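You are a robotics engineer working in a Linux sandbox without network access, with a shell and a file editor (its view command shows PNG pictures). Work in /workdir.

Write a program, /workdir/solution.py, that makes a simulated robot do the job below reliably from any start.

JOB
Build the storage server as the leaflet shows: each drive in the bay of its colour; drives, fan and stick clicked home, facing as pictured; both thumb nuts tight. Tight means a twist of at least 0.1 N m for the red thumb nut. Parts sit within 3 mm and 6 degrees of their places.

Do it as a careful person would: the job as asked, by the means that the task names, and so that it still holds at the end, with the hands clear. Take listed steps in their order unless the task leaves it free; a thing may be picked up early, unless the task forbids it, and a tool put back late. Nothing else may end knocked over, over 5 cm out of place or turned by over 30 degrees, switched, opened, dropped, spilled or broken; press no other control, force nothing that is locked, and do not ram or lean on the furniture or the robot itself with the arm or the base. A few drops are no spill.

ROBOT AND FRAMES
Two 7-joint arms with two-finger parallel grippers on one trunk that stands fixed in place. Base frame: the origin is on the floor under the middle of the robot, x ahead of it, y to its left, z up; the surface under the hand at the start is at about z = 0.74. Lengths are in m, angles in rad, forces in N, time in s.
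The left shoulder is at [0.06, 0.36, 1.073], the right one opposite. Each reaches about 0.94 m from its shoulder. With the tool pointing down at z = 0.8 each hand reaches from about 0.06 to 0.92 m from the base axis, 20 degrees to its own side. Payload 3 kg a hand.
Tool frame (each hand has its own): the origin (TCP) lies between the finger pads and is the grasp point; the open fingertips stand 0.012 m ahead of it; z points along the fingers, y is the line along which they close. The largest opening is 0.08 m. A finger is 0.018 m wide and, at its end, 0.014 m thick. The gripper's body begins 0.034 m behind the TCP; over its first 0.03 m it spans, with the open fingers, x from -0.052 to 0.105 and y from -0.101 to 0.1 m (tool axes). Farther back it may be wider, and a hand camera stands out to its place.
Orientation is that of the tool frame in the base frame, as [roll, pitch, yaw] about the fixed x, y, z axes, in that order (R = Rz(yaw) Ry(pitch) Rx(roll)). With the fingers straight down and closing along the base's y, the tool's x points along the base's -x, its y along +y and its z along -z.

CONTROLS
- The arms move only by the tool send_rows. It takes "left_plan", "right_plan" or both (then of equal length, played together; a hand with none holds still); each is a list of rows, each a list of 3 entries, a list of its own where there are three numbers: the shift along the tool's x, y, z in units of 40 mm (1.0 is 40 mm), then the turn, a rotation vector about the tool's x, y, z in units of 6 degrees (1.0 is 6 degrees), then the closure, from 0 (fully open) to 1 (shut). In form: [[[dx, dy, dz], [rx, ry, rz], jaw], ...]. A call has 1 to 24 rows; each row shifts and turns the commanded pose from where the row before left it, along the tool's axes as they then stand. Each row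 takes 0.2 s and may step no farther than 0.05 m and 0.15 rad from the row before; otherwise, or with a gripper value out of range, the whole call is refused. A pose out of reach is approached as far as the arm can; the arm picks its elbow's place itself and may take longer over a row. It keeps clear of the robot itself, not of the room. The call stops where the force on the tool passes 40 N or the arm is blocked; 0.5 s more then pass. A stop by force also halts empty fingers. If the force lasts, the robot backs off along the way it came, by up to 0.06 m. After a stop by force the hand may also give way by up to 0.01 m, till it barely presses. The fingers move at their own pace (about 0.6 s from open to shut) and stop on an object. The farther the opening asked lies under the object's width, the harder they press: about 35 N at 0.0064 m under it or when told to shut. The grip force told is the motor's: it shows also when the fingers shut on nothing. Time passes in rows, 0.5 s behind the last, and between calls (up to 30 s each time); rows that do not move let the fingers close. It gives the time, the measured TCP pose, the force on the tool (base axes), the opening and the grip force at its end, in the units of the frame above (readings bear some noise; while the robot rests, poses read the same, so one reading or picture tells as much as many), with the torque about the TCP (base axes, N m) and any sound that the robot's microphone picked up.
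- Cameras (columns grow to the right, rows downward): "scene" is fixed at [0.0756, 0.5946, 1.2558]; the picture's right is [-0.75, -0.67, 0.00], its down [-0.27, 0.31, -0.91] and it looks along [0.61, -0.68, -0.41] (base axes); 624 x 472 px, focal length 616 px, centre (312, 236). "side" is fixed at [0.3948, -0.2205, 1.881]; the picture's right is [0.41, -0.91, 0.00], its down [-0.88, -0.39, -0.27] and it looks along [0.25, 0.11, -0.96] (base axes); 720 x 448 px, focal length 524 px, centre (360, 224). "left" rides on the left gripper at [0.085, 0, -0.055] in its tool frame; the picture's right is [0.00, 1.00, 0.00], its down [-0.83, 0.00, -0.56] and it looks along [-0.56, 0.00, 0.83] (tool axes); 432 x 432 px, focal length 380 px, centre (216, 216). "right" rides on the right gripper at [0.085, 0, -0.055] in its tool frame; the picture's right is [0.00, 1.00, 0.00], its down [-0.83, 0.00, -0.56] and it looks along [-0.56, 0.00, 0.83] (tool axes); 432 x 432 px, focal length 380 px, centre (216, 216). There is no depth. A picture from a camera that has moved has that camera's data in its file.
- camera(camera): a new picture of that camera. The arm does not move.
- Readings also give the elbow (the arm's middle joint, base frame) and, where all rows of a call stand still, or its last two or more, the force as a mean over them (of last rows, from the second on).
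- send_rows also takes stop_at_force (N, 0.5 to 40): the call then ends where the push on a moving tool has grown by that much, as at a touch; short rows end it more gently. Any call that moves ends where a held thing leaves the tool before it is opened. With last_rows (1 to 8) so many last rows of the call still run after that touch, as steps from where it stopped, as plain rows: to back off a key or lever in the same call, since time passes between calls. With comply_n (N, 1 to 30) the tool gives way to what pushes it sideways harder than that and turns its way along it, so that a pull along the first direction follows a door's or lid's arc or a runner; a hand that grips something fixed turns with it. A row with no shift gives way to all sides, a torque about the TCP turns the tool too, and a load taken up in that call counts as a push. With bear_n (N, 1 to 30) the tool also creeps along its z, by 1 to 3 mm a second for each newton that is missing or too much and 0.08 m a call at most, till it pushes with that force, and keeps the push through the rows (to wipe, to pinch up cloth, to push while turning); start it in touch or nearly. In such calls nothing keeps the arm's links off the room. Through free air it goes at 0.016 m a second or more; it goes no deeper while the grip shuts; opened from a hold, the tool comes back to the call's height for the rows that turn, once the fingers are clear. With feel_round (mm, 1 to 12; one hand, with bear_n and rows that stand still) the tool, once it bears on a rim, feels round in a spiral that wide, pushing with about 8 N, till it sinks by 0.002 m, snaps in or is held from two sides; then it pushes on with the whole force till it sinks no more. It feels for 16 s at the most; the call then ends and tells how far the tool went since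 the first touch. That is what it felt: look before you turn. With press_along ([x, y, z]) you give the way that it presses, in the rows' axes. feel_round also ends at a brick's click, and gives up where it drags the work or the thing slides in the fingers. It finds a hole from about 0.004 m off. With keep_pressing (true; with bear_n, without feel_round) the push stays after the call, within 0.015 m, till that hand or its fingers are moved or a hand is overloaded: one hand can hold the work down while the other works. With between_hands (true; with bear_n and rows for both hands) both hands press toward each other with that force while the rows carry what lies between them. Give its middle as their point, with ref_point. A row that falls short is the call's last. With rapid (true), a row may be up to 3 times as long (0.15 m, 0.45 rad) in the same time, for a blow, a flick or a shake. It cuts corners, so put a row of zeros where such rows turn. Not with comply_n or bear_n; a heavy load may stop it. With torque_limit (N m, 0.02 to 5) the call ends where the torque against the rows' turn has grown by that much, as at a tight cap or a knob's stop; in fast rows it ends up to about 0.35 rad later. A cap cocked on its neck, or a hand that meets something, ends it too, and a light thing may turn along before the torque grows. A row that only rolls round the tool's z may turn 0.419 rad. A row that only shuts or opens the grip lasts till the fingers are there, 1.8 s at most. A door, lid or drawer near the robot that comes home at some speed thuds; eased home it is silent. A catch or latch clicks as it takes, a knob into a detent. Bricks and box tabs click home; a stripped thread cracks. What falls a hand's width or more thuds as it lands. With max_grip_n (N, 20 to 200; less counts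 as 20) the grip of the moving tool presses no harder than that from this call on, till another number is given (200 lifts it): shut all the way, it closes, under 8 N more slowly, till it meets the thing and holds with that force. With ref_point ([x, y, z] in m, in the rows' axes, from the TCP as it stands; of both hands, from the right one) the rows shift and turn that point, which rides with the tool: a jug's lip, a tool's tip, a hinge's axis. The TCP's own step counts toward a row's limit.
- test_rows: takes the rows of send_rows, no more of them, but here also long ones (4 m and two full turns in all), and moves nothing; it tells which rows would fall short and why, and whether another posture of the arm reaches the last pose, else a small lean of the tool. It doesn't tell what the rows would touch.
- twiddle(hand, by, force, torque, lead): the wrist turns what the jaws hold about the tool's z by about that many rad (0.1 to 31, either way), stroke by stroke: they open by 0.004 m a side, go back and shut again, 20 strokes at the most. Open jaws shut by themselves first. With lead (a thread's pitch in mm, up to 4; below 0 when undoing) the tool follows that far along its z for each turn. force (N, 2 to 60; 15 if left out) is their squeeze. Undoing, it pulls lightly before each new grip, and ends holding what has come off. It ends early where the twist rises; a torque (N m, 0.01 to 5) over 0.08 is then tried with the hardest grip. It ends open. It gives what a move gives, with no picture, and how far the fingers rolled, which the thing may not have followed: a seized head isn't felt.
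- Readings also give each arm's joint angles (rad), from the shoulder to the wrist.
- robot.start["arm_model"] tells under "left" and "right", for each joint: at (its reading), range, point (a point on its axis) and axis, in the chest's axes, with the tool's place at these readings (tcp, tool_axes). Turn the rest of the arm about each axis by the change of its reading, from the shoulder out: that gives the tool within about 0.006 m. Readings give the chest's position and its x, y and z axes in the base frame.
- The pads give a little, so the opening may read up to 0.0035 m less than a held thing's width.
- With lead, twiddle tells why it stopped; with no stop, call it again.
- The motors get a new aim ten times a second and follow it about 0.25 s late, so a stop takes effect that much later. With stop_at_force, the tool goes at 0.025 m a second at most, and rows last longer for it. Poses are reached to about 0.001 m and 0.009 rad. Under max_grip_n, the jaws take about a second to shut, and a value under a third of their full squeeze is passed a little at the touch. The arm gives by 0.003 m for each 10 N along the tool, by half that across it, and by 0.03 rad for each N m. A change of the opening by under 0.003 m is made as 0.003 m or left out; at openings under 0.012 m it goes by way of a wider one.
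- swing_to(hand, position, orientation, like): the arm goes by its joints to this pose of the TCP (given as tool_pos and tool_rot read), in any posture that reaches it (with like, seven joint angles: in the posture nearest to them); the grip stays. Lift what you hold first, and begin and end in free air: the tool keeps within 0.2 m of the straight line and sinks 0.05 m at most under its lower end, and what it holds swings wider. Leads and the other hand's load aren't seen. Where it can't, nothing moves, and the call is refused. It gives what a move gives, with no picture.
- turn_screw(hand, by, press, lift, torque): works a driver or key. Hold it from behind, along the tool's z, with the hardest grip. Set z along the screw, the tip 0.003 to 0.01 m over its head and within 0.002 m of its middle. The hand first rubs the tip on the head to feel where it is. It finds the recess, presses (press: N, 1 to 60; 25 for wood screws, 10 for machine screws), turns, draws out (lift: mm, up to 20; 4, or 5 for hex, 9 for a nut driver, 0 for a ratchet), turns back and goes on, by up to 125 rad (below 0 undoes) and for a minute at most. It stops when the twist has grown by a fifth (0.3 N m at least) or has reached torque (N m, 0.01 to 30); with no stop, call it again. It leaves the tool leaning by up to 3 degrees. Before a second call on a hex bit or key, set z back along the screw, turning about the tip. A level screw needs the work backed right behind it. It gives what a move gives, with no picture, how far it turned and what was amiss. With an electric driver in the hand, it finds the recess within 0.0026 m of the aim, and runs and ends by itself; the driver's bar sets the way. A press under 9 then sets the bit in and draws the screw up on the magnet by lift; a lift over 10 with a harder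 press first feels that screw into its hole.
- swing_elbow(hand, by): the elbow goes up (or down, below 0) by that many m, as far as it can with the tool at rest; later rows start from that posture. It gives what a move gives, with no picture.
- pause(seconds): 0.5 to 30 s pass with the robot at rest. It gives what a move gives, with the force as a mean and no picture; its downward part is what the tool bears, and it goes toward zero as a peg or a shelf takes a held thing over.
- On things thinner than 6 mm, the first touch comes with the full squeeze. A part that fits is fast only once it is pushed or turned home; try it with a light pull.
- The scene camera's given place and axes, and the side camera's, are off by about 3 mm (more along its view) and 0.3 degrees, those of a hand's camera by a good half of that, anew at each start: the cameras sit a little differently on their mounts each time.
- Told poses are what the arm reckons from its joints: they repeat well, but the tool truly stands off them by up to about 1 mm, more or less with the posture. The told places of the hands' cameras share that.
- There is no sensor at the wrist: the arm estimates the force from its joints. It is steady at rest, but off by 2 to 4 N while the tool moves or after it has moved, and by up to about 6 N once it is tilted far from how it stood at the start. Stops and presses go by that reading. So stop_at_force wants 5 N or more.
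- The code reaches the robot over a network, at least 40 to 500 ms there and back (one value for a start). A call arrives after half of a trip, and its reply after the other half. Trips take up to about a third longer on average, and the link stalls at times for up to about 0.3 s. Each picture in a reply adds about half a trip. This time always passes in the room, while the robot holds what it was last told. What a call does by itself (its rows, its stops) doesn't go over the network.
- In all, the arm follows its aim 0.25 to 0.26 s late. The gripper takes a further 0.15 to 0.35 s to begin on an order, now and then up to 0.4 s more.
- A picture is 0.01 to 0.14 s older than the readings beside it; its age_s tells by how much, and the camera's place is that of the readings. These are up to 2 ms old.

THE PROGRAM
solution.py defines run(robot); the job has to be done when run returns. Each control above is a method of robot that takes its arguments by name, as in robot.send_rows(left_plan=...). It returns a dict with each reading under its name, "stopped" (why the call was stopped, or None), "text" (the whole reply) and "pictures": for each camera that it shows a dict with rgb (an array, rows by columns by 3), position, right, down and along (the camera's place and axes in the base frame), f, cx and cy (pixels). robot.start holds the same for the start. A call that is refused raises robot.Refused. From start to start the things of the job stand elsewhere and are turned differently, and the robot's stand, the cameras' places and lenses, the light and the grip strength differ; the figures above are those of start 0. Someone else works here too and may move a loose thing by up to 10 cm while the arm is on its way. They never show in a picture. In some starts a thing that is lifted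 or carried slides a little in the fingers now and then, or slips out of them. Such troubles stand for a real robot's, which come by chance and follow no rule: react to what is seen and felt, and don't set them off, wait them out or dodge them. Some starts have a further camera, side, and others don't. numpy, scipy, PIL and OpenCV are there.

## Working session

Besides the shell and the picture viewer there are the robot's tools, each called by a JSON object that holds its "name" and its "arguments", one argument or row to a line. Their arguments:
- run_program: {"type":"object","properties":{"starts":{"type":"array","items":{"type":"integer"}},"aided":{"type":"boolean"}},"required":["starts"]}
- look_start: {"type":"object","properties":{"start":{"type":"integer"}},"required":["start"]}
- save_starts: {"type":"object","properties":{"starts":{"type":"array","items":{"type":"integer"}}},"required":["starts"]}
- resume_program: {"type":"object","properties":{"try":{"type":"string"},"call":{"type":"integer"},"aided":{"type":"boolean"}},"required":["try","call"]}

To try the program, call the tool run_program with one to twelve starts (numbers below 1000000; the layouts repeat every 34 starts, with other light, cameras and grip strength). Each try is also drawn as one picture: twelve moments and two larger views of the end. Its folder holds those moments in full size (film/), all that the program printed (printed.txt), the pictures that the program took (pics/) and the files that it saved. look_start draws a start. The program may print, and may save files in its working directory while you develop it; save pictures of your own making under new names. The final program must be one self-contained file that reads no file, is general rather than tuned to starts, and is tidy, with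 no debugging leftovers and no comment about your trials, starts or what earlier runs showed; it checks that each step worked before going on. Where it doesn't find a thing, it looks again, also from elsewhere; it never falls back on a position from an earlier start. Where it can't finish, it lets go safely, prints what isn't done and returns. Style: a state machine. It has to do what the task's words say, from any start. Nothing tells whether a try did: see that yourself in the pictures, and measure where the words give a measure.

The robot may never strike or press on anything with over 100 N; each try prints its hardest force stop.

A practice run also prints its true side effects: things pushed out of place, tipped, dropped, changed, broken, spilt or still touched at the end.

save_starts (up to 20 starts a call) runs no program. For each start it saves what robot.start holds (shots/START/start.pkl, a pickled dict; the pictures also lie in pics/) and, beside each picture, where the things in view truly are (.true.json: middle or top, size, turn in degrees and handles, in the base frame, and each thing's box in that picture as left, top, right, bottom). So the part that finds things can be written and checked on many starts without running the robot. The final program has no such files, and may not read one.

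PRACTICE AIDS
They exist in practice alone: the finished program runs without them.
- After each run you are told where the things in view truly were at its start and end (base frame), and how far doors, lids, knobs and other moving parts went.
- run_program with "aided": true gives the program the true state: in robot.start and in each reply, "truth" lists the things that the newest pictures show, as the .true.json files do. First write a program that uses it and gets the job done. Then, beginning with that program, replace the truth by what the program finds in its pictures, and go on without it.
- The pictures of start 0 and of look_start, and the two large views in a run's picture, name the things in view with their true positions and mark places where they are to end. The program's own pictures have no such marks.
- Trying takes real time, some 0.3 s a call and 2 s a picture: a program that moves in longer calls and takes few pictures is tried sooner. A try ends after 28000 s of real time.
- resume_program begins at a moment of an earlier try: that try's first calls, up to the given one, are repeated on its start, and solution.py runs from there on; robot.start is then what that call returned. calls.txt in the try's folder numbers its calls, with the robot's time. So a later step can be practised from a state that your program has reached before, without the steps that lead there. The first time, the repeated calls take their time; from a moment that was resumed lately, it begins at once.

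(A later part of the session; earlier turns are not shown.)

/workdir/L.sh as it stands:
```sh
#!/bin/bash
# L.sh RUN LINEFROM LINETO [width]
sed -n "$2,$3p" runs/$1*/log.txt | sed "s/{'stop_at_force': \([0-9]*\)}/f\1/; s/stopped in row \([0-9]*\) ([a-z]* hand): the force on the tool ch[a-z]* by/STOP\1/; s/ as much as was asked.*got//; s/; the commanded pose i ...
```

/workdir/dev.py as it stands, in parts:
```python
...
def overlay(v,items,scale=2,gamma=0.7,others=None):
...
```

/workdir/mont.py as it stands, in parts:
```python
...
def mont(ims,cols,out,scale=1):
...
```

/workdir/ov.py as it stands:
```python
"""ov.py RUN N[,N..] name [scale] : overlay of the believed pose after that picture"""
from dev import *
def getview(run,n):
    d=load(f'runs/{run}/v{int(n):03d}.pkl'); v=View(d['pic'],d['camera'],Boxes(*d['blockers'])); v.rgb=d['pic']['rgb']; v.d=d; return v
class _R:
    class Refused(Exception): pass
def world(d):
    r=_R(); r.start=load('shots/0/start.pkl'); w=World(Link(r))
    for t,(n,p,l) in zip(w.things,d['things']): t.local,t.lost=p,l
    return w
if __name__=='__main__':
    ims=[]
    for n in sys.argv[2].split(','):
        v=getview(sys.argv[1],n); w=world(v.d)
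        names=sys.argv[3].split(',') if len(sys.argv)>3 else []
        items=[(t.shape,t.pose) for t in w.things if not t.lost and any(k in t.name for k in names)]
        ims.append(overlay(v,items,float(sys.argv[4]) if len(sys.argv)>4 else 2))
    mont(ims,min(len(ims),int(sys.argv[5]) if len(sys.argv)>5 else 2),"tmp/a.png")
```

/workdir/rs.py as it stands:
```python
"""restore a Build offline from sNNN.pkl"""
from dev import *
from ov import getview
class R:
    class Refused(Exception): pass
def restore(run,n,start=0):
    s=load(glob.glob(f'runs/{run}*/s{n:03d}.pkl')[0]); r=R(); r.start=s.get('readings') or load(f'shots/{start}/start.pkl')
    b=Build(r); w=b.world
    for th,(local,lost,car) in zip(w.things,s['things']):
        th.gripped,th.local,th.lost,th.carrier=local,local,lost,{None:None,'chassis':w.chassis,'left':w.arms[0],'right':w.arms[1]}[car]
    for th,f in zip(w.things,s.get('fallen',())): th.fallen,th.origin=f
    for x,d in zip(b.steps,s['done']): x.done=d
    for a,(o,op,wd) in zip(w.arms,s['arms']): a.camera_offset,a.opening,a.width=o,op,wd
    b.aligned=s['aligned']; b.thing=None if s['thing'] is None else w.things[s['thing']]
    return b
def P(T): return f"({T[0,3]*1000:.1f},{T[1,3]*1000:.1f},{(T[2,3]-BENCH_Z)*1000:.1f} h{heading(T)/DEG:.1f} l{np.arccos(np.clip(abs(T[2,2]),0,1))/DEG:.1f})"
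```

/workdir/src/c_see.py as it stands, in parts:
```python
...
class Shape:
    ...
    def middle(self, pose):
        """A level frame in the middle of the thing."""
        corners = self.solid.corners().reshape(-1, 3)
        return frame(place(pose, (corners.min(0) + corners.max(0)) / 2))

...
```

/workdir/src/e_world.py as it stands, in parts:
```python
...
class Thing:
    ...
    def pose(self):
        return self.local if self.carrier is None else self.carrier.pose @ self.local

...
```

{"name": "run_program", "arguments": {
  "starts": [1025,1026,1028,1035,1041,1045,1047,1048,1021,1022,1023,1024],
  "aided": true
}}

```text
start 1025: the program ran to its end; ended at 399 s after 110 calls; force stops 0; side effects: none; picture: runs/037_start1025/film.png
truly, at the start (base frame, m): server chassis middle [0.754, -0.11, 0.812], turned -90.0 degrees; dust filter middle [0.775, 0.145, 0.792], turned -90.0 degrees; clear side panel middle [0.636, -0.42, 0.795], turned -90.0 degrees; clear side panel middle [0.684, -0.42, 0.795], turned -90.0 degrees; server lid middle [0.914, -0.437, 0.754], turned 178.0 degrees; red taped drive middle [0.66, 0.111, 0.794], turned -90.0 degrees; yellow taped drive middle [0.66, 0.205, 0.794], turned -90.0 degrees; green taped drive middle [0.66, 0.064, 0.794], turned -90.0 degrees; blue taped drive middle [0.66, 0.158, 0.794], turned -90.0 degrees; server fan middle [0.86, 0.243, 0.755], turned 27.0 degrees; red thumb nut middle [0.62, -0.025, 0.747], turned -156.0 degrees; red thumb nut middle [0.897, -0.12, 0.747], turned -46.0 degrees; purple boot stick middle [0.76, 0.205, 0.765], turned -90.0 degrees
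truly, at the end (base frame, m): server chassis middle [0.653, -0.128, 0.812], turned -89.0 degrees; dust filter middle [0.775, 0.145, 0.792], turned -90.0 degrees; clear side panel middle [0.636, -0.42, 0.795], turned -90.0 degrees; clear side panel middle [0.684, -0.42, 0.795], turned -90.0 degrees; server lid middle [0.914, -0.437, 0.754], turned 178.0 degrees; red taped drive middle [0.66, 0.114, 0.794], turned -90.0 degrees; yellow taped drive middle [0.66, 0.205, 0.794], turned -90.0 degrees; green taped drive middle [0.718, 0.09, 0.794], turned -80.0 degrees; blue taped drive middle [0.667, -0.175, 0.82], turned -89.0 degrees; server fan middle [0.86, 0.243, 0.755], turned 27.0 degrees; red thumb nut middle [0.589, 0.268, 0.747], turned -155.0 degrees; red thumb nut middle [0.915, -0.03, 0.747], turned -38.0 degrees; purple boot stick middle [0.76, 0.205, 0.765], turned -90.0 degrees
truly, parts that move: shipping carton right flap turns from 0 (shut) to 200 (open) degrees: 150 at the start, 150 to 150 on the way, 150 at the end
CARRY: the green drive slipped out
SURVEY: not found: green drive
CHOOSE: no way to take the green drive
CHOOSE: no way to take the green drive
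CHOOSE: no way to take the green drive
CHOOSE: no way to take the green drive
CHOOSE: no way to take the green drive
CHOOSE: no way to take the green drive
CHOOSE: no way to take the green drive
CHOOSE: no way to take the green drive
CHOOSE: no way to take the green drive
Not done: green drive, yellow drive, red drive, fan, dust filter, side panel, side panel, lid, thumb nut, thumb nut, boot stick

start 1026: the program ran to its end; ended at 890 s after 310 calls; force stops 1, the hardest at 40 N; side effects: none; picture: runs/037_start1026/film.png
truly, at the start (base frame, m): server chassis middle [0.684, 0.045, 0.812], turned -90.0 degrees; dust filter middle [0.725, 0.295, 0.792], turned -90.0 degrees; clear side panel middle [0.586, -0.27, 0.795], turned -90.0 degrees; clear side panel middle [0.634, -0.27, 0.795], turned -90.0 degrees; server lid middle [0.805, -0.32, 0.754], turned -25.0 degrees; red taped drive middle [0.61, 0.261, 0.794], turned -90.0 degrees; yellow taped drive middle [0.61, 0.355, 0.794], turned -90.0 degrees; green taped drive middle [0.61, 0.214, 0.794], turned -90.0 degrees; blue taped drive middle [0.61, 0.308, 0.794], turned -90.0 degrees; server fan middle [0.788, 0.384, 0.756], turned 37.0 degrees; red thumb nut middle [0.668, -0.121, 0.747], turned 130.0 degrees; red thumb nut middle [0.828, 0.136, 0.747], turned -39.0 degrees; purple boot stick middle [0.71, 0.355, 0.765], turned -90.0 degrees
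truly, at the end (base frame, m): server chassis middle [0.61, 0.014, 0.812], turned -88.0 degrees; dust filter middle [0.622, 0.1, 0.816], turned -89.0 degrees; clear side panel middle [0.57, 0.013, 0.819], turned -88.0 degrees; clear side panel middle [0.676, 0.016, 0.819], turned -88.0 degrees; server lid middle [0.624, 0.015, 0.886], turned -88.0 degrees; red taped drive middle [0.623, 0.063, 0.82], turned -88.0 degrees; yellow taped drive middle [0.624, 0.031, 0.82], turned -88.0 degrees; green taped drive middle [0.625, -0.001, 0.82], turned -88.0 degrees; blue taped drive middle [0.626, -0.033, 0.82], turned -88.0 degrees; server fan middle [0.627, -0.072, 0.808], turned -89.0 degrees; red thumb nut middle [0.534, 0.418, 0.747], turned -152.0 degrees; red thumb nut middle [0.827, 0.022, 0.747], turned -141.0 degrees; purple boot stick middle [0.71, 0.355, 0.765], turned -90.0 degrees
truly, parts that move: shipping carton right flap turns from 0 (shut) to 200 (open) degrees: 150 at the start, 150 to 150 on the way, 150 at the end
CARRY: the thumb nut slipped out
PICK: the left hand met something on its way down
CHOOSE: no way to take the thumb nut
CHOOSE: no way to take the thumb nut
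CHOOSE: no way to take the thumb nut
CHOOSE: no way to take the thumb nut
CHOOSE: no way to take the thumb nut
CHOOSE: no way to take the thumb nut
CHOOSE: no way to take the thumb nut
CHOOSE: no way to take the thumb nut
CHOOSE: no way to take the thumb nut
Not done: thumb nut, thumb nut, boot stick

start 1028: the program ran to its end; ended at 572 s after 181 calls; force stops 2, the hardest at 44 N; side effects: none; picture: runs/037_start1028/film.png
truly, at the start (base frame, m): server chassis middle [0.714, 0.038, 0.812], turned -90.0 degrees; dust filter middle [0.725, 0.295, 0.792], turned -90.0 degrees; clear side panel middle [0.586, -0.27, 0.795], turned -90.0 degrees; clear side panel middle [0.634, -0.27, 0.795], turned -90.0 degrees; server lid middle [0.799, -0.352, 0.754], turned 105.0 degrees; red taped drive middle [0.61, 0.261, 0.794], turned -90.0 degrees; yellow taped drive middle [0.61, 0.355, 0.794], turned -90.0 degrees; green taped drive middle [0.61, 0.214, 0.794], turned -90.0 degrees; blue taped drive middle [0.61, 0.308, 0.794], turned -90.0 degrees; server fan middle [0.871, 0.115, 0.752], turned 146.0 degrees; red thumb nut middle [0.595, -0.01, 0.747], turned -95.0 degrees; red thumb nut middle [0.59, -0.114, 0.747], turned -36.0 degrees; purple boot stick middle [0.71, 0.355, 0.765], turned -90.0 degrees
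truly, at the end (base frame, m): server chassis middle [0.605, 0.021, 0.812], turned -91.0 degrees; dust filter middle [0.725, 0.295, 0.792], turned -90.0 degrees; clear side panel middle [0.586, -0.27, 0.795], turned -90.0 degrees; clear side panel middle [0.634, -0.27, 0.795], turned -90.0 degrees; server lid middle [0.799, -0.352, 0.754], turned 105.0 degrees; red taped drive middle [0.62, 0.068, 0.82], turned -92.0 degrees; yellow taped drive middle [0.619, 0.036, 0.82], turned -91.0 degrees; green taped drive middle [0.618, 0.004, 0.82], turned -91.0 degrees; blue taped drive middle [0.617, -0.028, 0.82], turned -92.0 degrees; server fan middle [0.611, -0.066, 0.814], turned -91.0 degrees; red thumb nut middle [0.537, -0.303, 0.747], turned -94.0 degrees; red thumb nut middle [0.736, -0.463, 0.747], turned -35.0 degrees; purple boot stick middle [0.71, 0.355, 0.765], turned -90.0 degrees
truly, parts that move: shipping carton right flap turns from 0 (shut) to 200 (open) degrees: 150 at the start, 150 to 150 on the way, 150 at the end
CHECK: the fan is not home
CHOOSE: no way to take the fan
CHOOSE: no way to take the fan
CHOOSE: no way to take the fan
CHOOSE: no way to take the fan
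CHOOSE: no way to take the fan
CHOOSE: no way to take the fan
CHOOSE: no way to take the fan
CHOOSE: no way to take the fan
CHOOSE: no way to take the fan
CHOOSE: no way to take the fan
Not done: fan, dust filter, side panel, side panel, lid, thumb nut, thumb nut, boot stick

start 1035: the program ran to its end; ended at 1457 s after 339 calls; force stops 1, the hardest at 40 N; side effects: none; picture: runs/037_start1035/film.png
truly, at the start (base frame, m): server chassis middle [0.737, -0.162, 0.812], turned -174.0 degrees; dust filter middle [0.725, 0.145, 0.792], turned -90.0 degrees; clear side panel middle [0.586, -0.42, 0.795], turned -90.0 degrees; clear side panel middle [0.634, -0.42, 0.795], turned -90.0 degrees; server lid middle [0.79, -0.422, 0.754], turned -103.0 degrees; red taped drive middle [0.61, 0.111, 0.794], turned -90.0 degrees; yellow taped drive middle [0.61, 0.205, 0.794], turned -90.0 degrees; green taped drive middle [0.61, 0.064, 0.794], turned -90.0 degrees; blue taped drive middle [0.61, 0.158, 0.794], turned -90.0 degrees; server fan middle [0.577, -0.016, 0.752], turned 173.0 degrees; red thumb nut middle [0.683, -0.008, 0.747], turned 12.0 degrees; red thumb nut middle [0.67, -0.37, 0.747], turned -161.0 degrees; purple boot stick middle [0.71, 0.205, 0.765], turned -90.0 degrees
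truly, at the end (base frame, m): server chassis middle [0.6, -0.123, 0.812], turned -91.0 degrees; dust filter middle [0.615, -0.038, 0.816], turned -91.0 degrees; clear side panel middle [0.559, -0.123, 0.819], turned -91.0 degrees; clear side panel middle [0.665, -0.124, 0.819], turned -91.0 degrees; server lid middle [0.614, -0.123, 0.886], turned -91.0 degrees; red taped drive middle [0.615, -0.076, 0.82], turned -91.0 degrees; yellow taped drive middle [0.614, -0.108, 0.82], turned -90.0 degrees; green taped drive middle [0.614, -0.14, 0.82], turned -91.0 degrees; blue taped drive middle [0.613, -0.172, 0.82], turned -90.0 degrees; server fan middle [0.613, -0.211, 0.808], turned -91.0 degrees; red thumb nut middle [0.616, -0.007, 0.883], turned -126.0 degrees; red thumb nut middle [0.612, -0.241, 0.883], turned -176.0 degrees; purple boot stick middle [0.535, -0.208, 0.789], turned -91.0 degrees
truly, parts that move: shipping carton right flap turns from 0 (shut) to 200 (open) degrees: 150 at the start, 150 to 150 on the way, 150 at the end
The server is built.

start 1041: the program ran to its end; ended at 1476 s after 370 calls; force stops 0; side effects: none; picture: runs/037_start1041/film.png
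truly, at the start (base frame, m): server chassis middle [0.755, -0.063, 0.812], turned -100.0 degrees; dust filter middle [0.775, 0.195, 0.792], turned -90.0 degrees; clear side panel middle [0.636, -0.37, 0.795], turned -90.0 degrees; clear side panel middle [0.684, -0.37, 0.795], turned -90.0 degrees; server lid middle [0.822, -0.377, 0.754], turned -85.0 degrees; red taped drive middle [0.66, 0.161, 0.794], turned -90.0 degrees; yellow taped drive middle [0.66, 0.255, 0.794], turned -90.0 degrees; green taped drive middle [0.66, 0.114, 0.794], turned -90.0 degrees; blue taped drive middle [0.66, 0.208, 0.794], turned -90.0 degrees; server fan middle [0.888, 0.224, 0.752], turned -128.0 degrees; red thumb nut middle [0.604, -0.067, 0.747], turned 53.0 degrees; red thumb nut middle [0.892, -0.118, 0.747], turned -8.0 degrees; purple boot stick middle [0.76, 0.255, 0.765], turned -90.0 degrees; leaflet middle [1.057, -0.12, 0.873], turned -92.0 degrees
truly, at the end (base frame, m): server chassis middle [0.649, -0.078, 0.812], turned -92.0 degrees; dust filter middle [0.666, 0.006, 0.816], turned -92.0 degrees; clear side panel middle [0.609, -0.077, 0.819], turned -92.0 degrees; clear side panel middle [0.715, -0.08, 0.819], turned -92.0 degrees; server lid middle [0.664, -0.078, 0.886], turned -92.0 degrees; red taped drive middle [0.665, -0.03, 0.82], turned -92.0 degrees; yellow taped drive middle [0.664, -0.062, 0.82], turned -92.0 degrees; green taped drive middle [0.663, -0.094, 0.82], turned -92.0 degrees; blue taped drive middle [0.662, -0.126, 0.82], turned -92.0 degrees; server fan middle [0.66, -0.165, 0.808], turned -92.0 degrees; red thumb nut middle [0.667, 0.039, 0.883], turned 79.0 degrees; red thumb nut middle [0.659, -0.195, 0.883], turned 177.0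 degrees; purple boot stick middle [0.581, -0.16, 0.789], turned -92.0 degrees
truly, parts that move: shipping carton right flap turns from 0 (shut) to 200 (open) degrees: 150 at the start, 150 to 150 on the way, 150 at the end
INSERT: the fan did not reach its place
The server is built.

start 1045: the program ran to its end; ended at 1459 s after 377 calls; force stops 0; side effects: none; picture: runs/037_start1045/film.png
truly, at the start (base frame, m): server chassis middle [0.827, -0.084, 0.812], turned -85.0 degrees; dust filter middle [0.775, 0.195, 0.792], turned -90.0 degrees; clear side panel middle [0.636, -0.37, 0.795], turned -90.0 degrees; clear side panel middle [0.684, -0.37, 0.795], turned -90.0 degrees; server lid middle [0.861, -0.382, 0.754], turned -98.0 degrees; red taped drive middle [0.66, 0.161, 0.794], turned -90.0 degrees; yellow taped drive middle [0.66, 0.255, 0.794], turned -90.0 degrees; green taped drive middle [0.66, 0.114, 0.794], turned -90.0 degrees; blue taped drive middle [0.66, 0.208, 0.794], turned -90.0 degrees; server fan middle [0.648, -0.061, 0.752], turned -135.0 degrees; red thumb nut middle [0.655, 0.023, 0.747], turned -16.0 degrees; red thumb nut middle [0.646, -0.2, 0.747], turned -100.0 degrees; purple boot stick middle [0.76, 0.255, 0.765], turned -90.0 degrees
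truly, at the end (base frame, m): server chassis middle [0.65, -0.079, 0.812], turned -89.0 degrees; dust filter middle [0.665, 0.007, 0.817], turned -90.0 degrees; clear side panel middle [0.613, -0.079, 0.819], turned -89.0 degrees; clear side panel middle [0.716, -0.078, 0.819], turned -89.0 degrees; server lid middle [0.665, -0.078, 0.886], turned -89.0 degrees; red taped drive middle [0.664, -0.031, 0.82], turned -89.0 degrees; yellow taped drive middle [0.664, -0.063, 0.82], turned -89.0 degrees; green taped drive middle [0.665, -0.095, 0.82], turned -89.0 degrees; blue taped drive middle [0.665, -0.127, 0.82], turned -89.0 degrees; server fan middle [0.665, -0.166, 0.808], turned -89.0 degrees; red thumb nut middle [0.663, 0.038, 0.883], turned -28.0 degrees; red thumb nut middle [0.666, -0.196, 0.883], turned -138.0 degrees; purple boot stick middle [0.587, -0.164, 0.789], turned -90.0 degrees
truly, parts that move: shipping carton right flap turns from 0 (shut) to 200 (open) degrees: 150 at the start, 150 to 150 on the way, 150 at the end
The server is built.

start 1047: the program ran to its end; ended at 1600 s after 375 calls; force stops 0; side effects: none; picture: runs/037_start1047/film.png
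truly, at the start (base frame, m): server chassis middle [0.718, -0.08, 0.812], turned -90.0 degrees; dust filter middle [0.725, 0.195, 0.792], turned -90.0 degrees; clear side panel middle [0.586, -0.37, 0.795], turned -90.0 degrees; clear side panel middle [0.634, -0.37, 0.795], turned -90.0 degrees; server lid middle [0.764, -0.413, 0.754], turned -87.0 degrees; red taped drive middle [0.61, 0.161, 0.794], turned -90.0 degrees; yellow taped drive middle [0.61, 0.255, 0.794], turned -90.0 degrees; green taped drive middle [0.61, 0.114, 0.794], turned -90.0 degrees; blue taped drive middle [0.61, 0.208, 0.794], turned -90.0 degrees; server fan middle [0.565, 0.014, 0.752], turned -130.0 degrees; red thumb nut middle [0.573, -0.138, 0.747], turned -111.0 degrees; red thumb nut middle [0.84, -0.137, 0.747], turned 97.0 degrees; purple boot stick middle [0.71, 0.255, 0.765], turned -90.0 degrees
truly, at the end (base frame, m): server chassis middle [0.598, -0.078, 0.812], turned -90.0 degrees; dust filter middle [0.612, 0.008, 0.816], turned -90.0 degrees; clear side panel middle [0.559, -0.078, 0.819], turned -90.0 degrees; clear side panel middle [0.664, -0.078, 0.819], turned -90.0 degrees; server lid middle [0.613, -0.077, 0.886], turned -90.0 degrees; red taped drive middle [0.612, -0.029, 0.82], turned -90.0 degrees; yellow taped drive middle [0.612, -0.061, 0.82], turned -90.0 degrees; green taped drive middle [0.612, -0.093, 0.82], turned -89.0 degrees; blue taped drive middle [0.613, -0.125, 0.82], turned -90.0 degrees; server fan middle [0.613, -0.164, 0.808], turned -90.0 degrees; red thumb nut middle [0.613, -0.194, 0.883], turned -132.0 degrees; red thumb nut middle [0.612, 0.04, 0.883], turned -49.0 degrees; purple boot stick middle [0.534, -0.163, 0.789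], turned -89.0 degrees
truly, parts that move: shipping carton right flap turns from 0 (shut) to 200 (open) degrees: 150 at the start, 150 to 150 on the way, 150 at the end
CARRY: the dust filter slipped out
The server is built.

start 1048: the program ran to its end; ended at 1356 s after 367 calls; force stops 0; side effects: none; picture: runs/037_start1048/film.png
truly, at the start (base frame, m): server chassis middle [0.629, 0.017, 0.812], turned 89.0 degrees; dust filter middle [0.725, 0.295, 0.792], turned -90.0 degrees; clear side panel middle [0.586, -0.27, 0.795], turned -90.0 degrees; clear side panel middle [0.634, -0.27, 0.795], turned -90.0 degrees; server lid middle [0.826, -0.362, 0.754], turned -50.0 degrees; red taped drive middle [0.61, 0.261, 0.794], turned -90.0 degrees; yellow taped drive middle [0.61, 0.355, 0.794], turned -90.0 degrees; green taped drive middle [0.61, 0.214, 0.794], turned -90.0 degrees; blue taped drive middle [0.61, 0.308, 0.794], turned -90.0 degrees; server fan middle [0.812, 0.078, 0.752], turned -91.0 degrees; red thumb nut middle [0.541, 0.178, 0.747], turned 136.0 degrees; red thumb nut middle [0.785, -0.034, 0.747], turned -99.0 degrees; purple boot stick middle [0.71, 0.355, 0.765], turned -90.0 degrees
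truly, at the end (base frame, m): server chassis middle [0.596, 0.018, 0.812], turned -89.0 degrees; dust filter middle [0.609, 0.103, 0.816], turned -90.0 degrees; clear side panel middle [0.558, 0.018, 0.819], turned -89.0 degrees; clear side panel middle [0.664, 0.019, 0.819], turned -89.0 degrees; server lid middle [0.61, 0.018, 0.886], turned -89.0 degrees; red taped drive middle [0.609, 0.066, 0.82], turned -89.0 degrees; yellow taped drive middle [0.61, 0.034, 0.82], turned -90.0 degrees; green taped drive middle [0.61, 0.002, 0.82], turned -89.0 degrees; blue taped drive middle [0.61, -0.03, 0.82], turned -89.0 degrees; server fan middle [0.611, -0.069, 0.808], turned -89.0 degrees; red thumb nut middle [0.609, 0.135, 0.883], turned 127.0 degrees; red thumb nut middle [0.611, -0.099, 0.883], turned -78.0 degrees; purple boot stick middle [0.532, -0.067, 0.789], turned -89.0 degrees
truly, parts that move: shipping carton right flap turns from 0 (shut) to 200 (open) degrees: 150 at the start, 150 to 150 on the way, 150 at the end
INSERT: the fan did not reach its place
The server is built.

start 1021: the program ran to its end; ended at 769 s after 272 calls; force stops 0; side effects: none; picture: runs/037_start1021/film.png
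truly, at the start (base frame, m): server chassis middle [0.779, -0.148, 0.812], turned 77.0 degrees; dust filter middle [0.775, 0.145, 0.792], turned -90.0 degrees; clear side panel middle [0.636, -0.42, 0.795], turned -90.0 degrees; clear side panel middle [0.684, -0.42, 0.795], turned -90.0 degrees; server lid middle [0.828, -0.446, 0.754], turned -83.0 degrees; red taped drive middle [0.66, 0.111, 0.794], turned -90.0 degrees; yellow taped drive middle [0.66, 0.205, 0.794], turned -90.0 degrees; green taped drive middle [0.66, 0.064, 0.794], turned -90.0 degrees; blue taped drive middle [0.66, 0.158, 0.794], turned -90.0 degrees; server fan middle [0.87, 0.235, 0.755], turned 20.0 degrees; red thumb nut middle [0.642, -0.254, 0.747], turned 55.0 degrees; red thumb nut middle [0.578, 0.175, 0.747], turned -21.0 degrees; purple boot stick middle [0.76, 0.205, 0.765], turned -90.0 degrees
truly, at the end (base frame, m): server chassis middle [0.653, -0.133, 0.812], turned -87.0 degrees; dust filter middle [0.663, -0.047, 0.816], turned -87.0 degrees; clear side panel middle [0.636, -0.42, 0.795], turned -90.0 degrees; clear side panel middle [0.718, -0.127, 0.827], turned -87.0 degrees; server lid middle [0.828, -0.446, 0.754], turned -83.0 degrees; red taped drive middle [0.664, -0.084, 0.82], turned -87.0 degrees; yellow taped drive middle [0.666, -0.116, 0.82], turned -87.0 degrees; green taped drive middle [0.668, -0.148, 0.82], turned -87.0 degrees; blue taped drive middle [0.669, -0.18, 0.82], turned -87.0 degrees; server fan middle [0.672, -0.219, 0.808], turned -87.0 degrees; red thumb nut middle [0.587, 0.268, 0.747], turned 61.0 degrees; red thumb nut middle [0.578, 0.175, 0.747], turned -21.0 degrees; purple boot stick middle [0.76, 0.205, 0.765], turned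 -90.0 degrees
CHECK: the side panel is not home
CHOOSE: no way to take the side panel
CHOOSE: no way to take the side panel
CHOOSE: no way to take the side panel
CHOOSE: no way to take the side panel
CHOOSE: no way to take the side panel
CHOOSE: no way to take the side panel
CHOOSE: no way to take the side panel
CHOOSE: no way to take the side panel
CHOOSE: no way to take the side panel
Not done: side panel, side panel, lid, thumb nut, thumb nut, boot stick

start 1022: the program ran to its end; ended at 1457 s after 371 calls; force stops 0; side effects: none; picture: runs/037_start1022/film.png
truly, at the start (base frame, m): server chassis middle [0.726, -0.04, 0.812], turned -89.0 degrees; dust filter middle [0.725, 0.245, 0.792], turned -90.0 degrees; clear side panel middle [0.586, -0.32, 0.795], turned -90.0 degrees; clear side panel middle [0.634, -0.32, 0.795], turned -90.0 degrees; server lid middle [0.794, -0.335, 0.754], turned -105.0 degrees; red taped drive middle [0.61, 0.211, 0.794], turned -90.0 degrees; yellow taped drive middle [0.61, 0.305, 0.794], turned -90.0 degrees; green taped drive middle [0.61, 0.164, 0.794], turned -90.0 degrees; blue taped drive middle [0.61, 0.258, 0.794], turned -90.0 degrees; server fan middle [0.58, -0.11, 0.752], turned -117.0 degrees; red thumb nut middle [0.608, 0.088, 0.747], turned 121.0 degrees; red thumb nut middle [0.848, -0.085, 0.747], turned 101.0 degrees; purple boot stick middle [0.71, 0.305, 0.765], turned -90.0 degrees
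truly, at the end (base frame, m): server chassis middle [0.602, -0.031, 0.812], turned -90.0 degrees; dust filter middle [0.618, 0.054, 0.817], turned -90.0 degrees; clear side panel middle [0.561, -0.031, 0.819], turned -90.0 degrees; clear side panel middle [0.671, -0.032, 0.819], turned -90.0 degrees; server lid middle [0.616, -0.031, 0.886], turned -90.0 degrees; red taped drive middle [0.616, 0.017, 0.82], turned -90.0 degrees; yellow taped drive middle [0.616, -0.015, 0.82], turned -90.0 degrees; green taped drive middle [0.616, -0.047, 0.82], turned -90.0 degrees; blue taped drive middle [0.616, -0.079, 0.82], turned -90.0 degrees; server fan middle [0.616, -0.118, 0.808], turned -90.0 degrees; red thumb nut middle [0.616, -0.148, 0.883], turned 79.0 degrees; red thumb nut middle [0.616, 0.086, 0.883], turned 69.0 degrees; purple boot stick middle [0.536, -0.116, 0.789], turned -90.0 degrees
truly, parts that move: shipping carton right flap turns from 0 (shut) to 200 (open) degrees: 150 at the start, 150 to 150 on the way, 150 at the end
CARRY: the right hand did not get through: stopped in row 10 (right hand): the arm was blocked; the commanded pose is now the measured one
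The server is built.

start 1023: the program ran to its end; ended at 1045 s after 296 calls; force stops 0; side effects: none; picture: runs/037_start1023/film.png
truly, at the start (base frame, m): server chassis middle [0.683, -0.069, 0.812], turned -92.0 degrees; dust filter middle [0.725, 0.195, 0.792], turned -90.0 degrees; clear side panel middle [0.586, -0.37, 0.795], turned -90.0 degrees; clear side panel middle [0.634, -0.37, 0.795], turned -90.0 degrees; server lid middle [0.786, -0.403, 0.754], turned -108.0 degrees; red taped drive middle [0.61, 0.161, 0.794], turned -90.0 degrees; yellow taped drive middle [0.61, 0.255, 0.794], turned -90.0 degrees; green taped drive middle [0.61, 0.114, 0.794], turned -90.0 degrees; blue taped drive middle [0.61, 0.208, 0.794], turned -90.0 degrees; server fan middle [0.843, 0.198, 0.752], turned -90.0 degrees; red thumb nut middle [0.836, -0.014, 0.747], turned 153.0 degrees; red thumb nut middle [0.548, 0.043, 0.747], turned 9.0 degrees; purple boot stick middle [0.71, 0.255, 0.765], turned -90.0 degrees
truly, at the end (base frame, m): server chassis middle [0.604, -0.077, 0.812], turned -90.0 degrees; dust filter middle [0.725, 0.195, 0.792], turned -90.0 degrees; clear side panel middle [0.586, -0.37, 0.795], turned -90.0 degrees; clear side panel middle [0.634, -0.37, 0.795], turned -90.0 degrees; server lid middle [0.786, -0.403, 0.754], turned -108.0 degrees; red taped drive middle [0.61, 0.161, 0.794], turned -90.0 degrees; yellow taped drive middle [0.61, 0.255, 0.794], turned -90.0 degrees; green taped drive middle [0.61, 0.114, 0.794], turned -90.0 degrees; blue taped drive middle [0.617, -0.014, 0.808], turned 90.0 degrees; server fan middle [0.843, 0.198, 0.752], turned -90.0 degrees; red thumb nut middle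 [0.696, -0.382, 0.747], turned -132.0 degrees; red thumb nut middle [0.536, 0.179, 0.747], turned 9.0 degrees; purple boot stick middle [0.71, 0.255, 0.765], turned -90.0 degrees
truly, parts that move: shipping carton right flap turns from 0 (shut) to 200 (open) degrees: 150 at the start, 150 to 150 on the way, 150 at the end
CARRY: the left hand did not arrive: stopped in row 13 (left hand): the held thing left the tool; the commanded pose is now the measured one
SURVEY: not found: blue drive
SURVEY: not found: blue drive
SURVEY: not found: blue drive
SURVEY: not found: blue drive
SURVEY: not found: blue drive
SURVEY: not found: blue drive
SURVEY: not found: blue drive
SURVEY: not found: blue drive
Not done: blue drive, green drive, yellow drive, red drive, fan, dust filter, side panel, side panel, lid, thumb nut, thumb nut, boot stick

start 1024: the program ran to its end; ended at 1330 s after 351 calls; force stops 1, the hardest at 42 N; side effects: none; picture: runs/037_start1024/film.png
truly, at the start (base frame, m): server chassis middle [0.719, -0.184, 0.812], turned 101.0 degrees; dust filter middle [0.725, 0.095, 0.792], turned -90.0 degrees; clear side panel middle [0.586, -0.47, 0.795], turned -90.0 degrees; clear side panel middle [0.634, -0.47, 0.795], turned -90.0 degrees; server lid middle [0.756, -0.487, 0.754], turned 83.0 degrees; red taped drive middle [0.61, 0.061, 0.794], turned -90.0 degrees; yellow taped drive middle [0.61, 0.155, 0.794], turned -90.0 degrees; green taped drive middle [0.61, 0.014, 0.794], turned -90.0 degrees; blue taped drive middle [0.61, 0.108, 0.794], turned -90.0 degrees; server fan middle [0.84, 0.027, 0.752], turned 35.0 degrees; red thumb nut middle [0.563, -0.103, 0.747], turned 97.0 degrees; red thumb nut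 middle [0.557, -0.208, 0.747], turned 96.0 degrees; purple boot stick middle [0.71, 0.155, 0.765], turned -90.0 degrees
truly, at the end (base frame, m): server chassis middle [0.603, -0.179, 0.812], turned -93.0 degrees; dust filter middle [0.622, -0.095, 0.816], turned -93.0 degrees; clear side panel middle [0.566, -0.178, 0.819], turned -93.0 degrees; clear side panel middle [0.672, -0.184, 0.819], turned -93.0 degrees; server lid middle [0.618, -0.18, 0.886], turned 87.0 degrees; red taped drive middle [0.62, -0.132, 0.82], turned -93.0 degrees; yellow taped drive middle [0.618, -0.164, 0.82], turned -93.0 degrees; green taped drive middle [0.616, -0.196, 0.82], turned -93.0 degrees; blue taped drive middle [0.614, -0.228, 0.82], turned -93.0 degrees; server fan middle [0.612, -0.267, 0.808], turned -93.0 degrees; red thumb nut middle [0.611, -0.297, 0.883], turned 83.0 degrees; red thumb nut middle [0.624, -0.063, 0.883], turned 78.0 degrees; purple boot stick middle [0.533, -0.261, 0.789], turned -94.0 degrees
INSERT: the fan did not reach its place
The server is built.
```

```bash
cd /workdir && n=$(grep -n "TROUBLE" runs/037_start1028/log.txt | head -1 | cut -d: -f1); ./L.sh 037_start1028 $((n-42)) $((n+1)) 150; echo; n=$(grep -n "TROUBLE" runs/037_start1021/log.txt | head -1 | cut -d: -f1); ./L.sh 037_start1021 $((n-37)) $((n+1)) 150
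```

```text
 #152 t475 r 11 p[611.8 -36.5 298. ] F[-2.4 2.9 0.4] gap24.8/31 
 gauge fan 0.76 (611.5,-48.1,299.0 h2.1 l88.7) d[0. -0. -0.][-0. -0. 0.]
 #154 t481 l 22 p[588.9 95.8 309.1] F[2. -2.2 7.2] gap36.7/0 
 #156 t485 l 7 f8 p[590.9 35.6 312.2] F[1.3 -1.8 6.8] gap36.7/0 
 #157 t487 l 2 p[590.8 35.2 312.1] F[1.2 -1.8 6.6] gap24.5/28 
 #158 t488 r 2 p[611.7 -37. 297.6] F[-0.8 0.7 -0.2] gap29.0/0 
 #159 t491 r 11 p[612.9 -116.5 299.9] F[-2.1 1.4 -1.6] gap29.0/0 
 gauge fan 0.84 (612.1,-48.9,297.3 h2.1 l88.9) d[0.1 0.7 0. ][-0.7 -0.1 0. ]
 #161 t497 r 21 p[451.2 -501.8 380.7] F[-0.6 1.4 -0.9] gap29.0/0 
CHOOSE 
 plan fan seat left cost0.00 tool(590.1,34.8,312.3 h-179.2 l89.4) goal(616.4,-66.4,41.2 h-91.4 l0.2) 
CARRY fan
 #162 t502 l 22 p[590. -65. 258.5] F[1.5 -0.9 0.4] gap24.5/28 
 gauge fan 0.88 (615.8,-66.3,175.0 h-91.5 l0.0) d[-0.1 -0.2 -0.1][-0.1 0.1 -0. ]
 refine chassis 0.59 (618.6,20.7,0.8 h-91.5 l0.2) d[-0.2 0.1 -0.1][0. 0.1 -0.1]
 #164 t509 l 13 f8 p[590.8 -66.4 134.6] F[1. -1.5 0.7] gap24.5/28 
 gauge fan 0.66 (611.5,-66.4,49.4 h-90.8 l2.8) d[-0.7 -5.1 -1.5][-3.1 0.1 0.7]
 refine chassis 0.58 (618.2,20.8,1.1 h-91.4 l0.2) d[-0. -0.4 0.3][0. 0. 0.1]
INSERT fan
 #166 t516 l 24 f20 p[599.8 -66.5 133.4] F[0.2 -1. 0.1] gap24.5/28 
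 #167 t521 l 24 f20 p[594.5 -67.1 127.4] F[-2.7 -0.5 3.2] gap24.5/28 
 #168 t524 l 9 f20 p[591.7 -65.9 124.6] F[0.2 -0.7 0.3] gap24.5/28 
 #169 t526 l 4 f9 p[589.5 -66.4 123.5] F[0.1 -0.8 1.8] gap24.5/28 
 #170 t527 l 2 p[589.6 -66.4 122.4] F[0.6 -1. 0.8] gap29.4/0 
 #171 t529 l 9 p[589.1 -65.9 187.9] F[1.4 -1. 0.5] gap29.4/0 
PRESS fan
 #172 t534 l 21 p[451.6 499.9 380.3] F[2.2 -1.3 -0.5] gap29.4/0 
 #173 t536 l swing_to {'position': [0.4516, 0.4999, 1.1203], 'orientation': [-3.139, 0.003, 3.136], 'like': [-0.3438942434607897, -0.43879129072762857
 #174 t541 r 17 p[614.9 -65.8 185.9] F[-0.5 1.7 -0.6] gap0.0/24 
 #175 t544 r 6 f8 p[615.2 -66.5 139.9] F[-1. 0.7 -0.5] gap0.0/25 
 #176 t550 r 24 f34 p[616.1 -65.3 130.7] F[-12.1 -4.2 26.1] gap0.0/24 
 #177 t552 r 13 f34 p[617.1 -64.4 130.8] F[-4.5 -0.3 8.8] gap0.0/0 stopped in row 8 (right hand): the force on the tool passed its limit at 44 N (the 
 #178 t555 r 15 f40 p[617.8 -65.7 131.1] F[-2. -0.1 4.3] gap0.0/0 stopped in row 12 (right hand): the force on the tool passed its limit at 43 N (the 
 #179 t557 r 8 p[618.2 -66. 186.1] F[-0.6 1.9 -1.7] gap0.0/0 
CHECK fan
 locate fan True [0.72, 0.19, 0.27, 0.25, 0.32, 0.36, 0.48] (617.2,-65.2,36.3 h-91.3 l10.3) d[-1. 1.2 7.2][10.1 0.4 -0. ]
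TROUBLE the fan is not home
RECOVER fan

 refine panel rack 0.53 (657.7,-421.0,0.3 h-89.8 l0.2) d[-1.1 0.1 0.1][0.1 0. 0.2]
 locate side panel True (682.1,-420.9,4.4 h-89.8 l0.2) d[-1.2 0. 0.2][0.1 0. 0.2]
 #236 t688 r 6 f10 p[682.9 -492.4 139.8] F[0.1 1.1 1.9] gap22.9/0 
 refine panel rack 0.53 (659.7,-419.5,0.1 h-90.1 l0.1) d[-1.5 2. -0.2][-0.1 -0.1 -0.3]
 locate side panel True (684.1,-419.6,4.1 h-90.1 l0.1) d[-1.4 2. -0.2][-0.1 -0.1 -0.3]
 #238 t691 r 6 f10 p[683.9 -492. 100.2] F[1.3 2. 1.8] gap22.9/0 
 #239 t693 r 2 p[684. -492. 100.3] F[1.8 1. 1.7] gap3.1/30 
 #240 t695 r 8 f25 p[684.4 -492. 112.4] F[0.8 1.4 -0.9] gap3.1/30 
CARRY side panel
 #241 t698 r 13 p[684.3 -491.1 270.8] F[1.2 1.9 -1.2] gap3.1/30 
 #242 t701 r 11 p[724.3 -203.1 270.2] F[0.7 0.7 0. ] gap3.1/30 
 gauge side panel 0.79 (720.3,-130.1,174.3 h-87.3 l0.0) d[-0. 0.4 -0. ][-0.2 -0. -0.4]
 refine chassis 0.49 (665.9,-132.4,0.6 h-87.0 l0.1) d[-0.6 -0.4 0.5][-0.1 0.1 -0.2]
 #244 t708 r 13 f8 p[723.1 -202.6 145.7] F[0.4 0.7 -0.3] gap3.1/30 
 gauge side panel 0.82 (719.7,-130.4,49.9 h-87.3 l0.0) d[-0. 0.3 0. ][0.2 0. -0. ]
 refine chassis 0.52 (666.2,-132.6,0.4 h-87.0 l0.2) d[0.2 0.3 -0.2][0. 0.1 0. ]
INSERT side panel
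 #246 t713 r 24 f20 p[722.5 -200.6 141.6] F[1.2 0.2 1.5] gap3.1/30 
 #247 t717 r 16 f20 p[722.9 -199.7 130.1] F[2.2 2.5 1.4] gap3.1/30 
 #248 t720 r 7 f9 p[723.5 -202.9 126.1] F[1.7 2.2 0.5] gap3.1/30 STOP7
 #249 t721 r 2 p[723.1 -202.7 125.8] F[1.1 1.7 1.4] gap13.0/0 
 #250 t723 r 9 p[723.4 -202.7 187.5] F[-0.1 2.1 -0.4] gap13.0/0 
TAMP side panel
 #251 t725 r 3 p[719.8 -129.9 186.5] F[0. 0.2 0.5] gap0.0/23 
 #252 t727 r 6 f8 p[719.6 -130.5 150.6] F[0.9 1.6 4.3] gap0.0/23 
 #253 t730 r 12 f14 p[720. -130.3 150.7] F[1.5 0.4 1.6] gap0.0/23 STOP11
 #254 t732 r 8 p[718.6 -129.9 186.7] F[1.6 0.8 -0.8] gap0.0/24 
CHECK side panel
TAMP side panel
 #255 t733 r 2 p[719.2 -130.8 186. ] F[0.5 2.1 -0.1] gap0.0/24 
 #256 t736 r 6 f8 p[720.1 -129.5 150.7] F[0.2 0.9 3.4] gap0.0/23 
 #257 t739 r 12 f14 p[720.6 -129.6 150.7] F[0. 1.4 2.3] gap0.0/23 STOP10
 #258 t741 r 8 p[719.2 -130.6 186.8] F[1.5 2. 0.3] gap0.0/23 
CHECK side panel
TROUBLE the side panel is not home
RECOVER side panel
```

```bash
cd /workdir && python - <<'E'
from rs import *
from ov import world
ims=[]
for run,n,name in [('037_start1021',243,'side panel'),('037_start1021',245,'side panel'),('037_start1028',163,'fan'),('037_start1028',165,'fan')]:
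    v=getview(run,n); w=world(v.d); t=min((t for t in w.things if t.name==name),key=lambda t:np.linalg.norm(t.pose[:3,3]-v.d['tool'][:3,3]))
    tr=min((x for x in v.d['truth'] if name in x['name']),key=lambda x:np.linalg.norm(x['centre']-v.d['tool'][:3,3]))
    print(n,tr['centre'],tr['tilt'],tr.get('foot_top_z'),'tool',v.d['tool'][:3,3]*1000,'believed',t.shape.middle(t.pose)[:3,3]*1000)
    ims.append(overlay(v,[(t.shape,t.pose)] if name=='fan' else [],1.1,0.9))
mont(ims,4,'tmp/a.png')
E
```

```text
243 [0.72, -0.131, 0.965] 0 [0.914, 1.017] tool [ 723.84 -202.46 1010.44] believed [ 719.86 -130.06  965.31]
245 [0.719, -0.131, 0.841] 0 [0.79, 0.892] tool [ 722.87 -202.8   886.08] believed [ 719.48 -130.39  840.9 ]
163 [0.615, -0.067, 0.955] 0 [0.915, 0.996] tool [588.94 -65.34 998.57] believed [615.8  -66.23 955.08]
165 [0.616, -0.068, 0.831] 1 [0.791, 0.872] tool [589.75 -66.18 874.58] believed [616.5  -67.   830.99]
```

View /workdir/tmp/a.png

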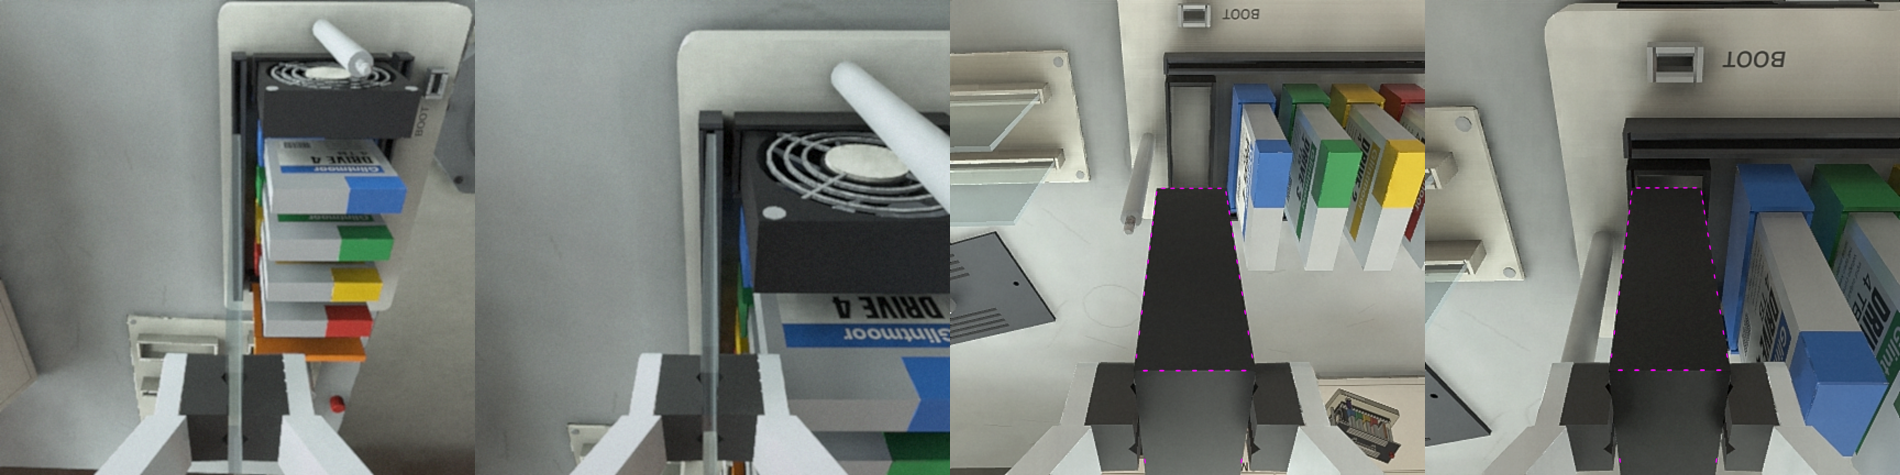

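```bash
cd /workdir && for s in 1041 1048 1024; do n=$(grep -n "TROUBLE" runs/037_start$s/log.txt | head -1 | cut -d: -f1); ./L.sh 037_start$s $((n-13)) $((n+16)) 125 | grep -v "refine\|^CHOOSE\|^RECOVER" | head -17; echo; done
```

```text
 #184 t587 l 22 p[691.3 -164.1 261.4] F[-1.7 0.2 -0.5] gap24.3/34 
 gauge fan 0.84 (666.4,-164.8,176.3 h-90.3 l0.0) d[-0.1 0.1 -0. ][0.1 0. 0. ]
 #186 t594 l 13 f8 p[692. -163.8 136. ] F[-1.2 0. -0.4] gap24.3/33 
 gauge fan 0.91 (666.5,-163.8,50.5 h-90.3 l0.0) d[0.1 0.1 -0. ][0.1 -0.1 0.1]
INSERT fan
 #188 t601 l 24 f20 p[682.7 -163.8 140.9] F[-0.6 -0.7 -0.5] gap24.3/34 
 #189 t606 l 24 f20 p[682.2 -164. 129.2] F[0.3 -0.6 -0.5] gap24.3/34 
 #190 t610 l 16 f20 p[690.2 -164.3 128.4] F[-3.8 -1.4 2.4] gap24.3/33 
 #191 t612 l 5 f9 p[691.7 -164.2 128.5] F[-5.3 1.5 10.1] gap24.3/33 
TROUBLE the fan did not reach its place
 #192 t616 l 12 p[693.5 -164.2 253.5] F[0.9 1. -0.2] gap24.3/33 
 plan fan seat left cost0.00 tool(693.5,-164.2,253.5 h-0.2 l15.1) goal(666.4,-164.4,41.1 h-90.2 l0.1) 
CARRY fan
 #193 t617 l 3 p[693.6 -164.6 260.9] F[0.1 0.3 -1.4] gap24.3/33 
 #194 t618 l 2 p[691.9 -164.8 261.4] F[-0.3 -1.1 -1.3] gap24.3/33 
 gauge fan 0.84 (665.0,-165.3,176.0 h-90.2 l0.9) d[0.5 -1.4 0.5][-1. -0.4 -0.1]
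 #196 t625 l 13 f8 p[690.7 -163.9 136.2] F[0.4 0.7 -0.9] gap24.3/33 

 #194 t556 r 8 p[641.2 -68. 257.1] F[0.9 0.2 -0.3] gap24.4/29 
 gauge fan 0.82 (614.9,-67.2,173.6 h-89.3 l0.0) d[-0.7 -1. 0.3][-0.5 0.5 -0.1]
 #196 t562 r 13 f8 p[638.2 -67.3 133.6] F[0.1 0.3 0. ] gap24.4/29 
 gauge fan 0.83 (612.1,-67.6,50.4 h-88.7 l0.0) d[0.2 0.2 0. ][0.1 -0.1 0.2]
INSERT fan
 #198 t568 r 24 f20 p[629.7 -67. 140.3] F[1. 1.3 -1.4] gap24.4/28 
 #199 t574 r 24 f20 p[627.9 -67.4 126.9] F[1.7 0.2 -0.5] gap24.4/29 
 #200 t578 r 17 f20 p[637.4 -66.6 125.3] F[-1.2 -1.6 1.4] gap24.4/29 
 #201 t580 r 5 f9 p[638.2 -66.9 125.5] F[-3.6 -2.5 1.7] gap24.4/28 STOP5
TROUBLE the fan did not reach its place
 #202 t583 r 12 p[638.1 -67.9 258.6] F[0.9 0. -1.8] gap24.4/29 
 plan fan seat right cost0.00 tool(638.1,-67.9,258.6 h1.0 l0.0) goal(612.8,-67.1,40.9 h-89.0 l0.2) 
CARRY fan
 #203 t584 r 1 p[638.7 -66.7 258. ] F[0.1 0. -0.8] gap24.4/29 
 gauge fan 0.86 (612.5,-66.5,175.2 h-89.2 l0.0) d[0.3 -0.6 0.1][-0.4 -0.2 -0.2]
 #205 t591 r 13 f8 p[637.6 -67.7 133.8] F[-0.5 1. 0. ] gap24.4/29 
 gauge fan 0.86 (611.6,-67.7,50.0 h-89.1 l0.0) d[0.1 0.2 0. ][0.1 -0.1 0.1]

 #182 t515 l 7 p[586. -264.8 260.3] F[1.8 1.3 -1. ] gap24.4/35 
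 gauge fan 0.89 (611.6,-267.2,174.8 h-92.9 l0.0) d[0.3 0.3 0.2][0.2 -0.2 -0. ]
 #184 t521 l 13 f8 p[588.1 -265.3 136.7] F[1. -0.1 -0.3] gap24.4/35 
 gauge fan 0.91 (614.3,-267.4,51.5 h-92.9 l0.0) d[-0.1 -0.1 -0. ][-0. 0. -0.]
INSERT fan
 #186 t528 l 24 f20 p[595.7 -264.9 141.6] F[0.5 -0.1 -0.4] gap24.4/35 
 #187 t532 l 24 f20 p[597.6 -263.9 132.3] F[0.6 -1.6 -1.7] gap24.4/36 left hand out of reach, approached as far as the arm ca
 #188 t536 l 17 f20 p[588.2 -263. 129.1] F[1.4 -0.5 -1.6] gap24.4/36 
 #189 t538 l 7 f9 p[586.4 -265.4 126.4] F[-1.8 1.6 5.4] gap24.4/36 
TROUBLE the fan did not reach its place
 #190 t542 l 12 p[587. -264.3 257.2] F[1. 0.6 -0.7] gap24.4/35 
 plan fan seat left cost0.00 tool(587.0,-264.3,257.2 h-3.2 l15.2) goal(613.2,-267.0,40.7 h-93.2 l0.3) 
CARRY fan
 #191 t543 l 2 p[587.4 -265.4 259.9] F[0.5 0.9 -0.5] gap24.4/36 
 gauge fan 0.89 (612.7,-266.9,174.2 h-93.2 l0.0) d[0.2 -0.3 -0.2][-0.2 -0.1 -0.2]
 #193 t549 l 13 f8 p[587.9 -265.5 136.8] F[0.7 2.4 1.8] gap24.4/35 
 gauge fan 0.92 (613.8,-267.5,51.7 h-93.5 l0.0) d[-0.1 0.3 0.2][0.2 0. -0. ]
```

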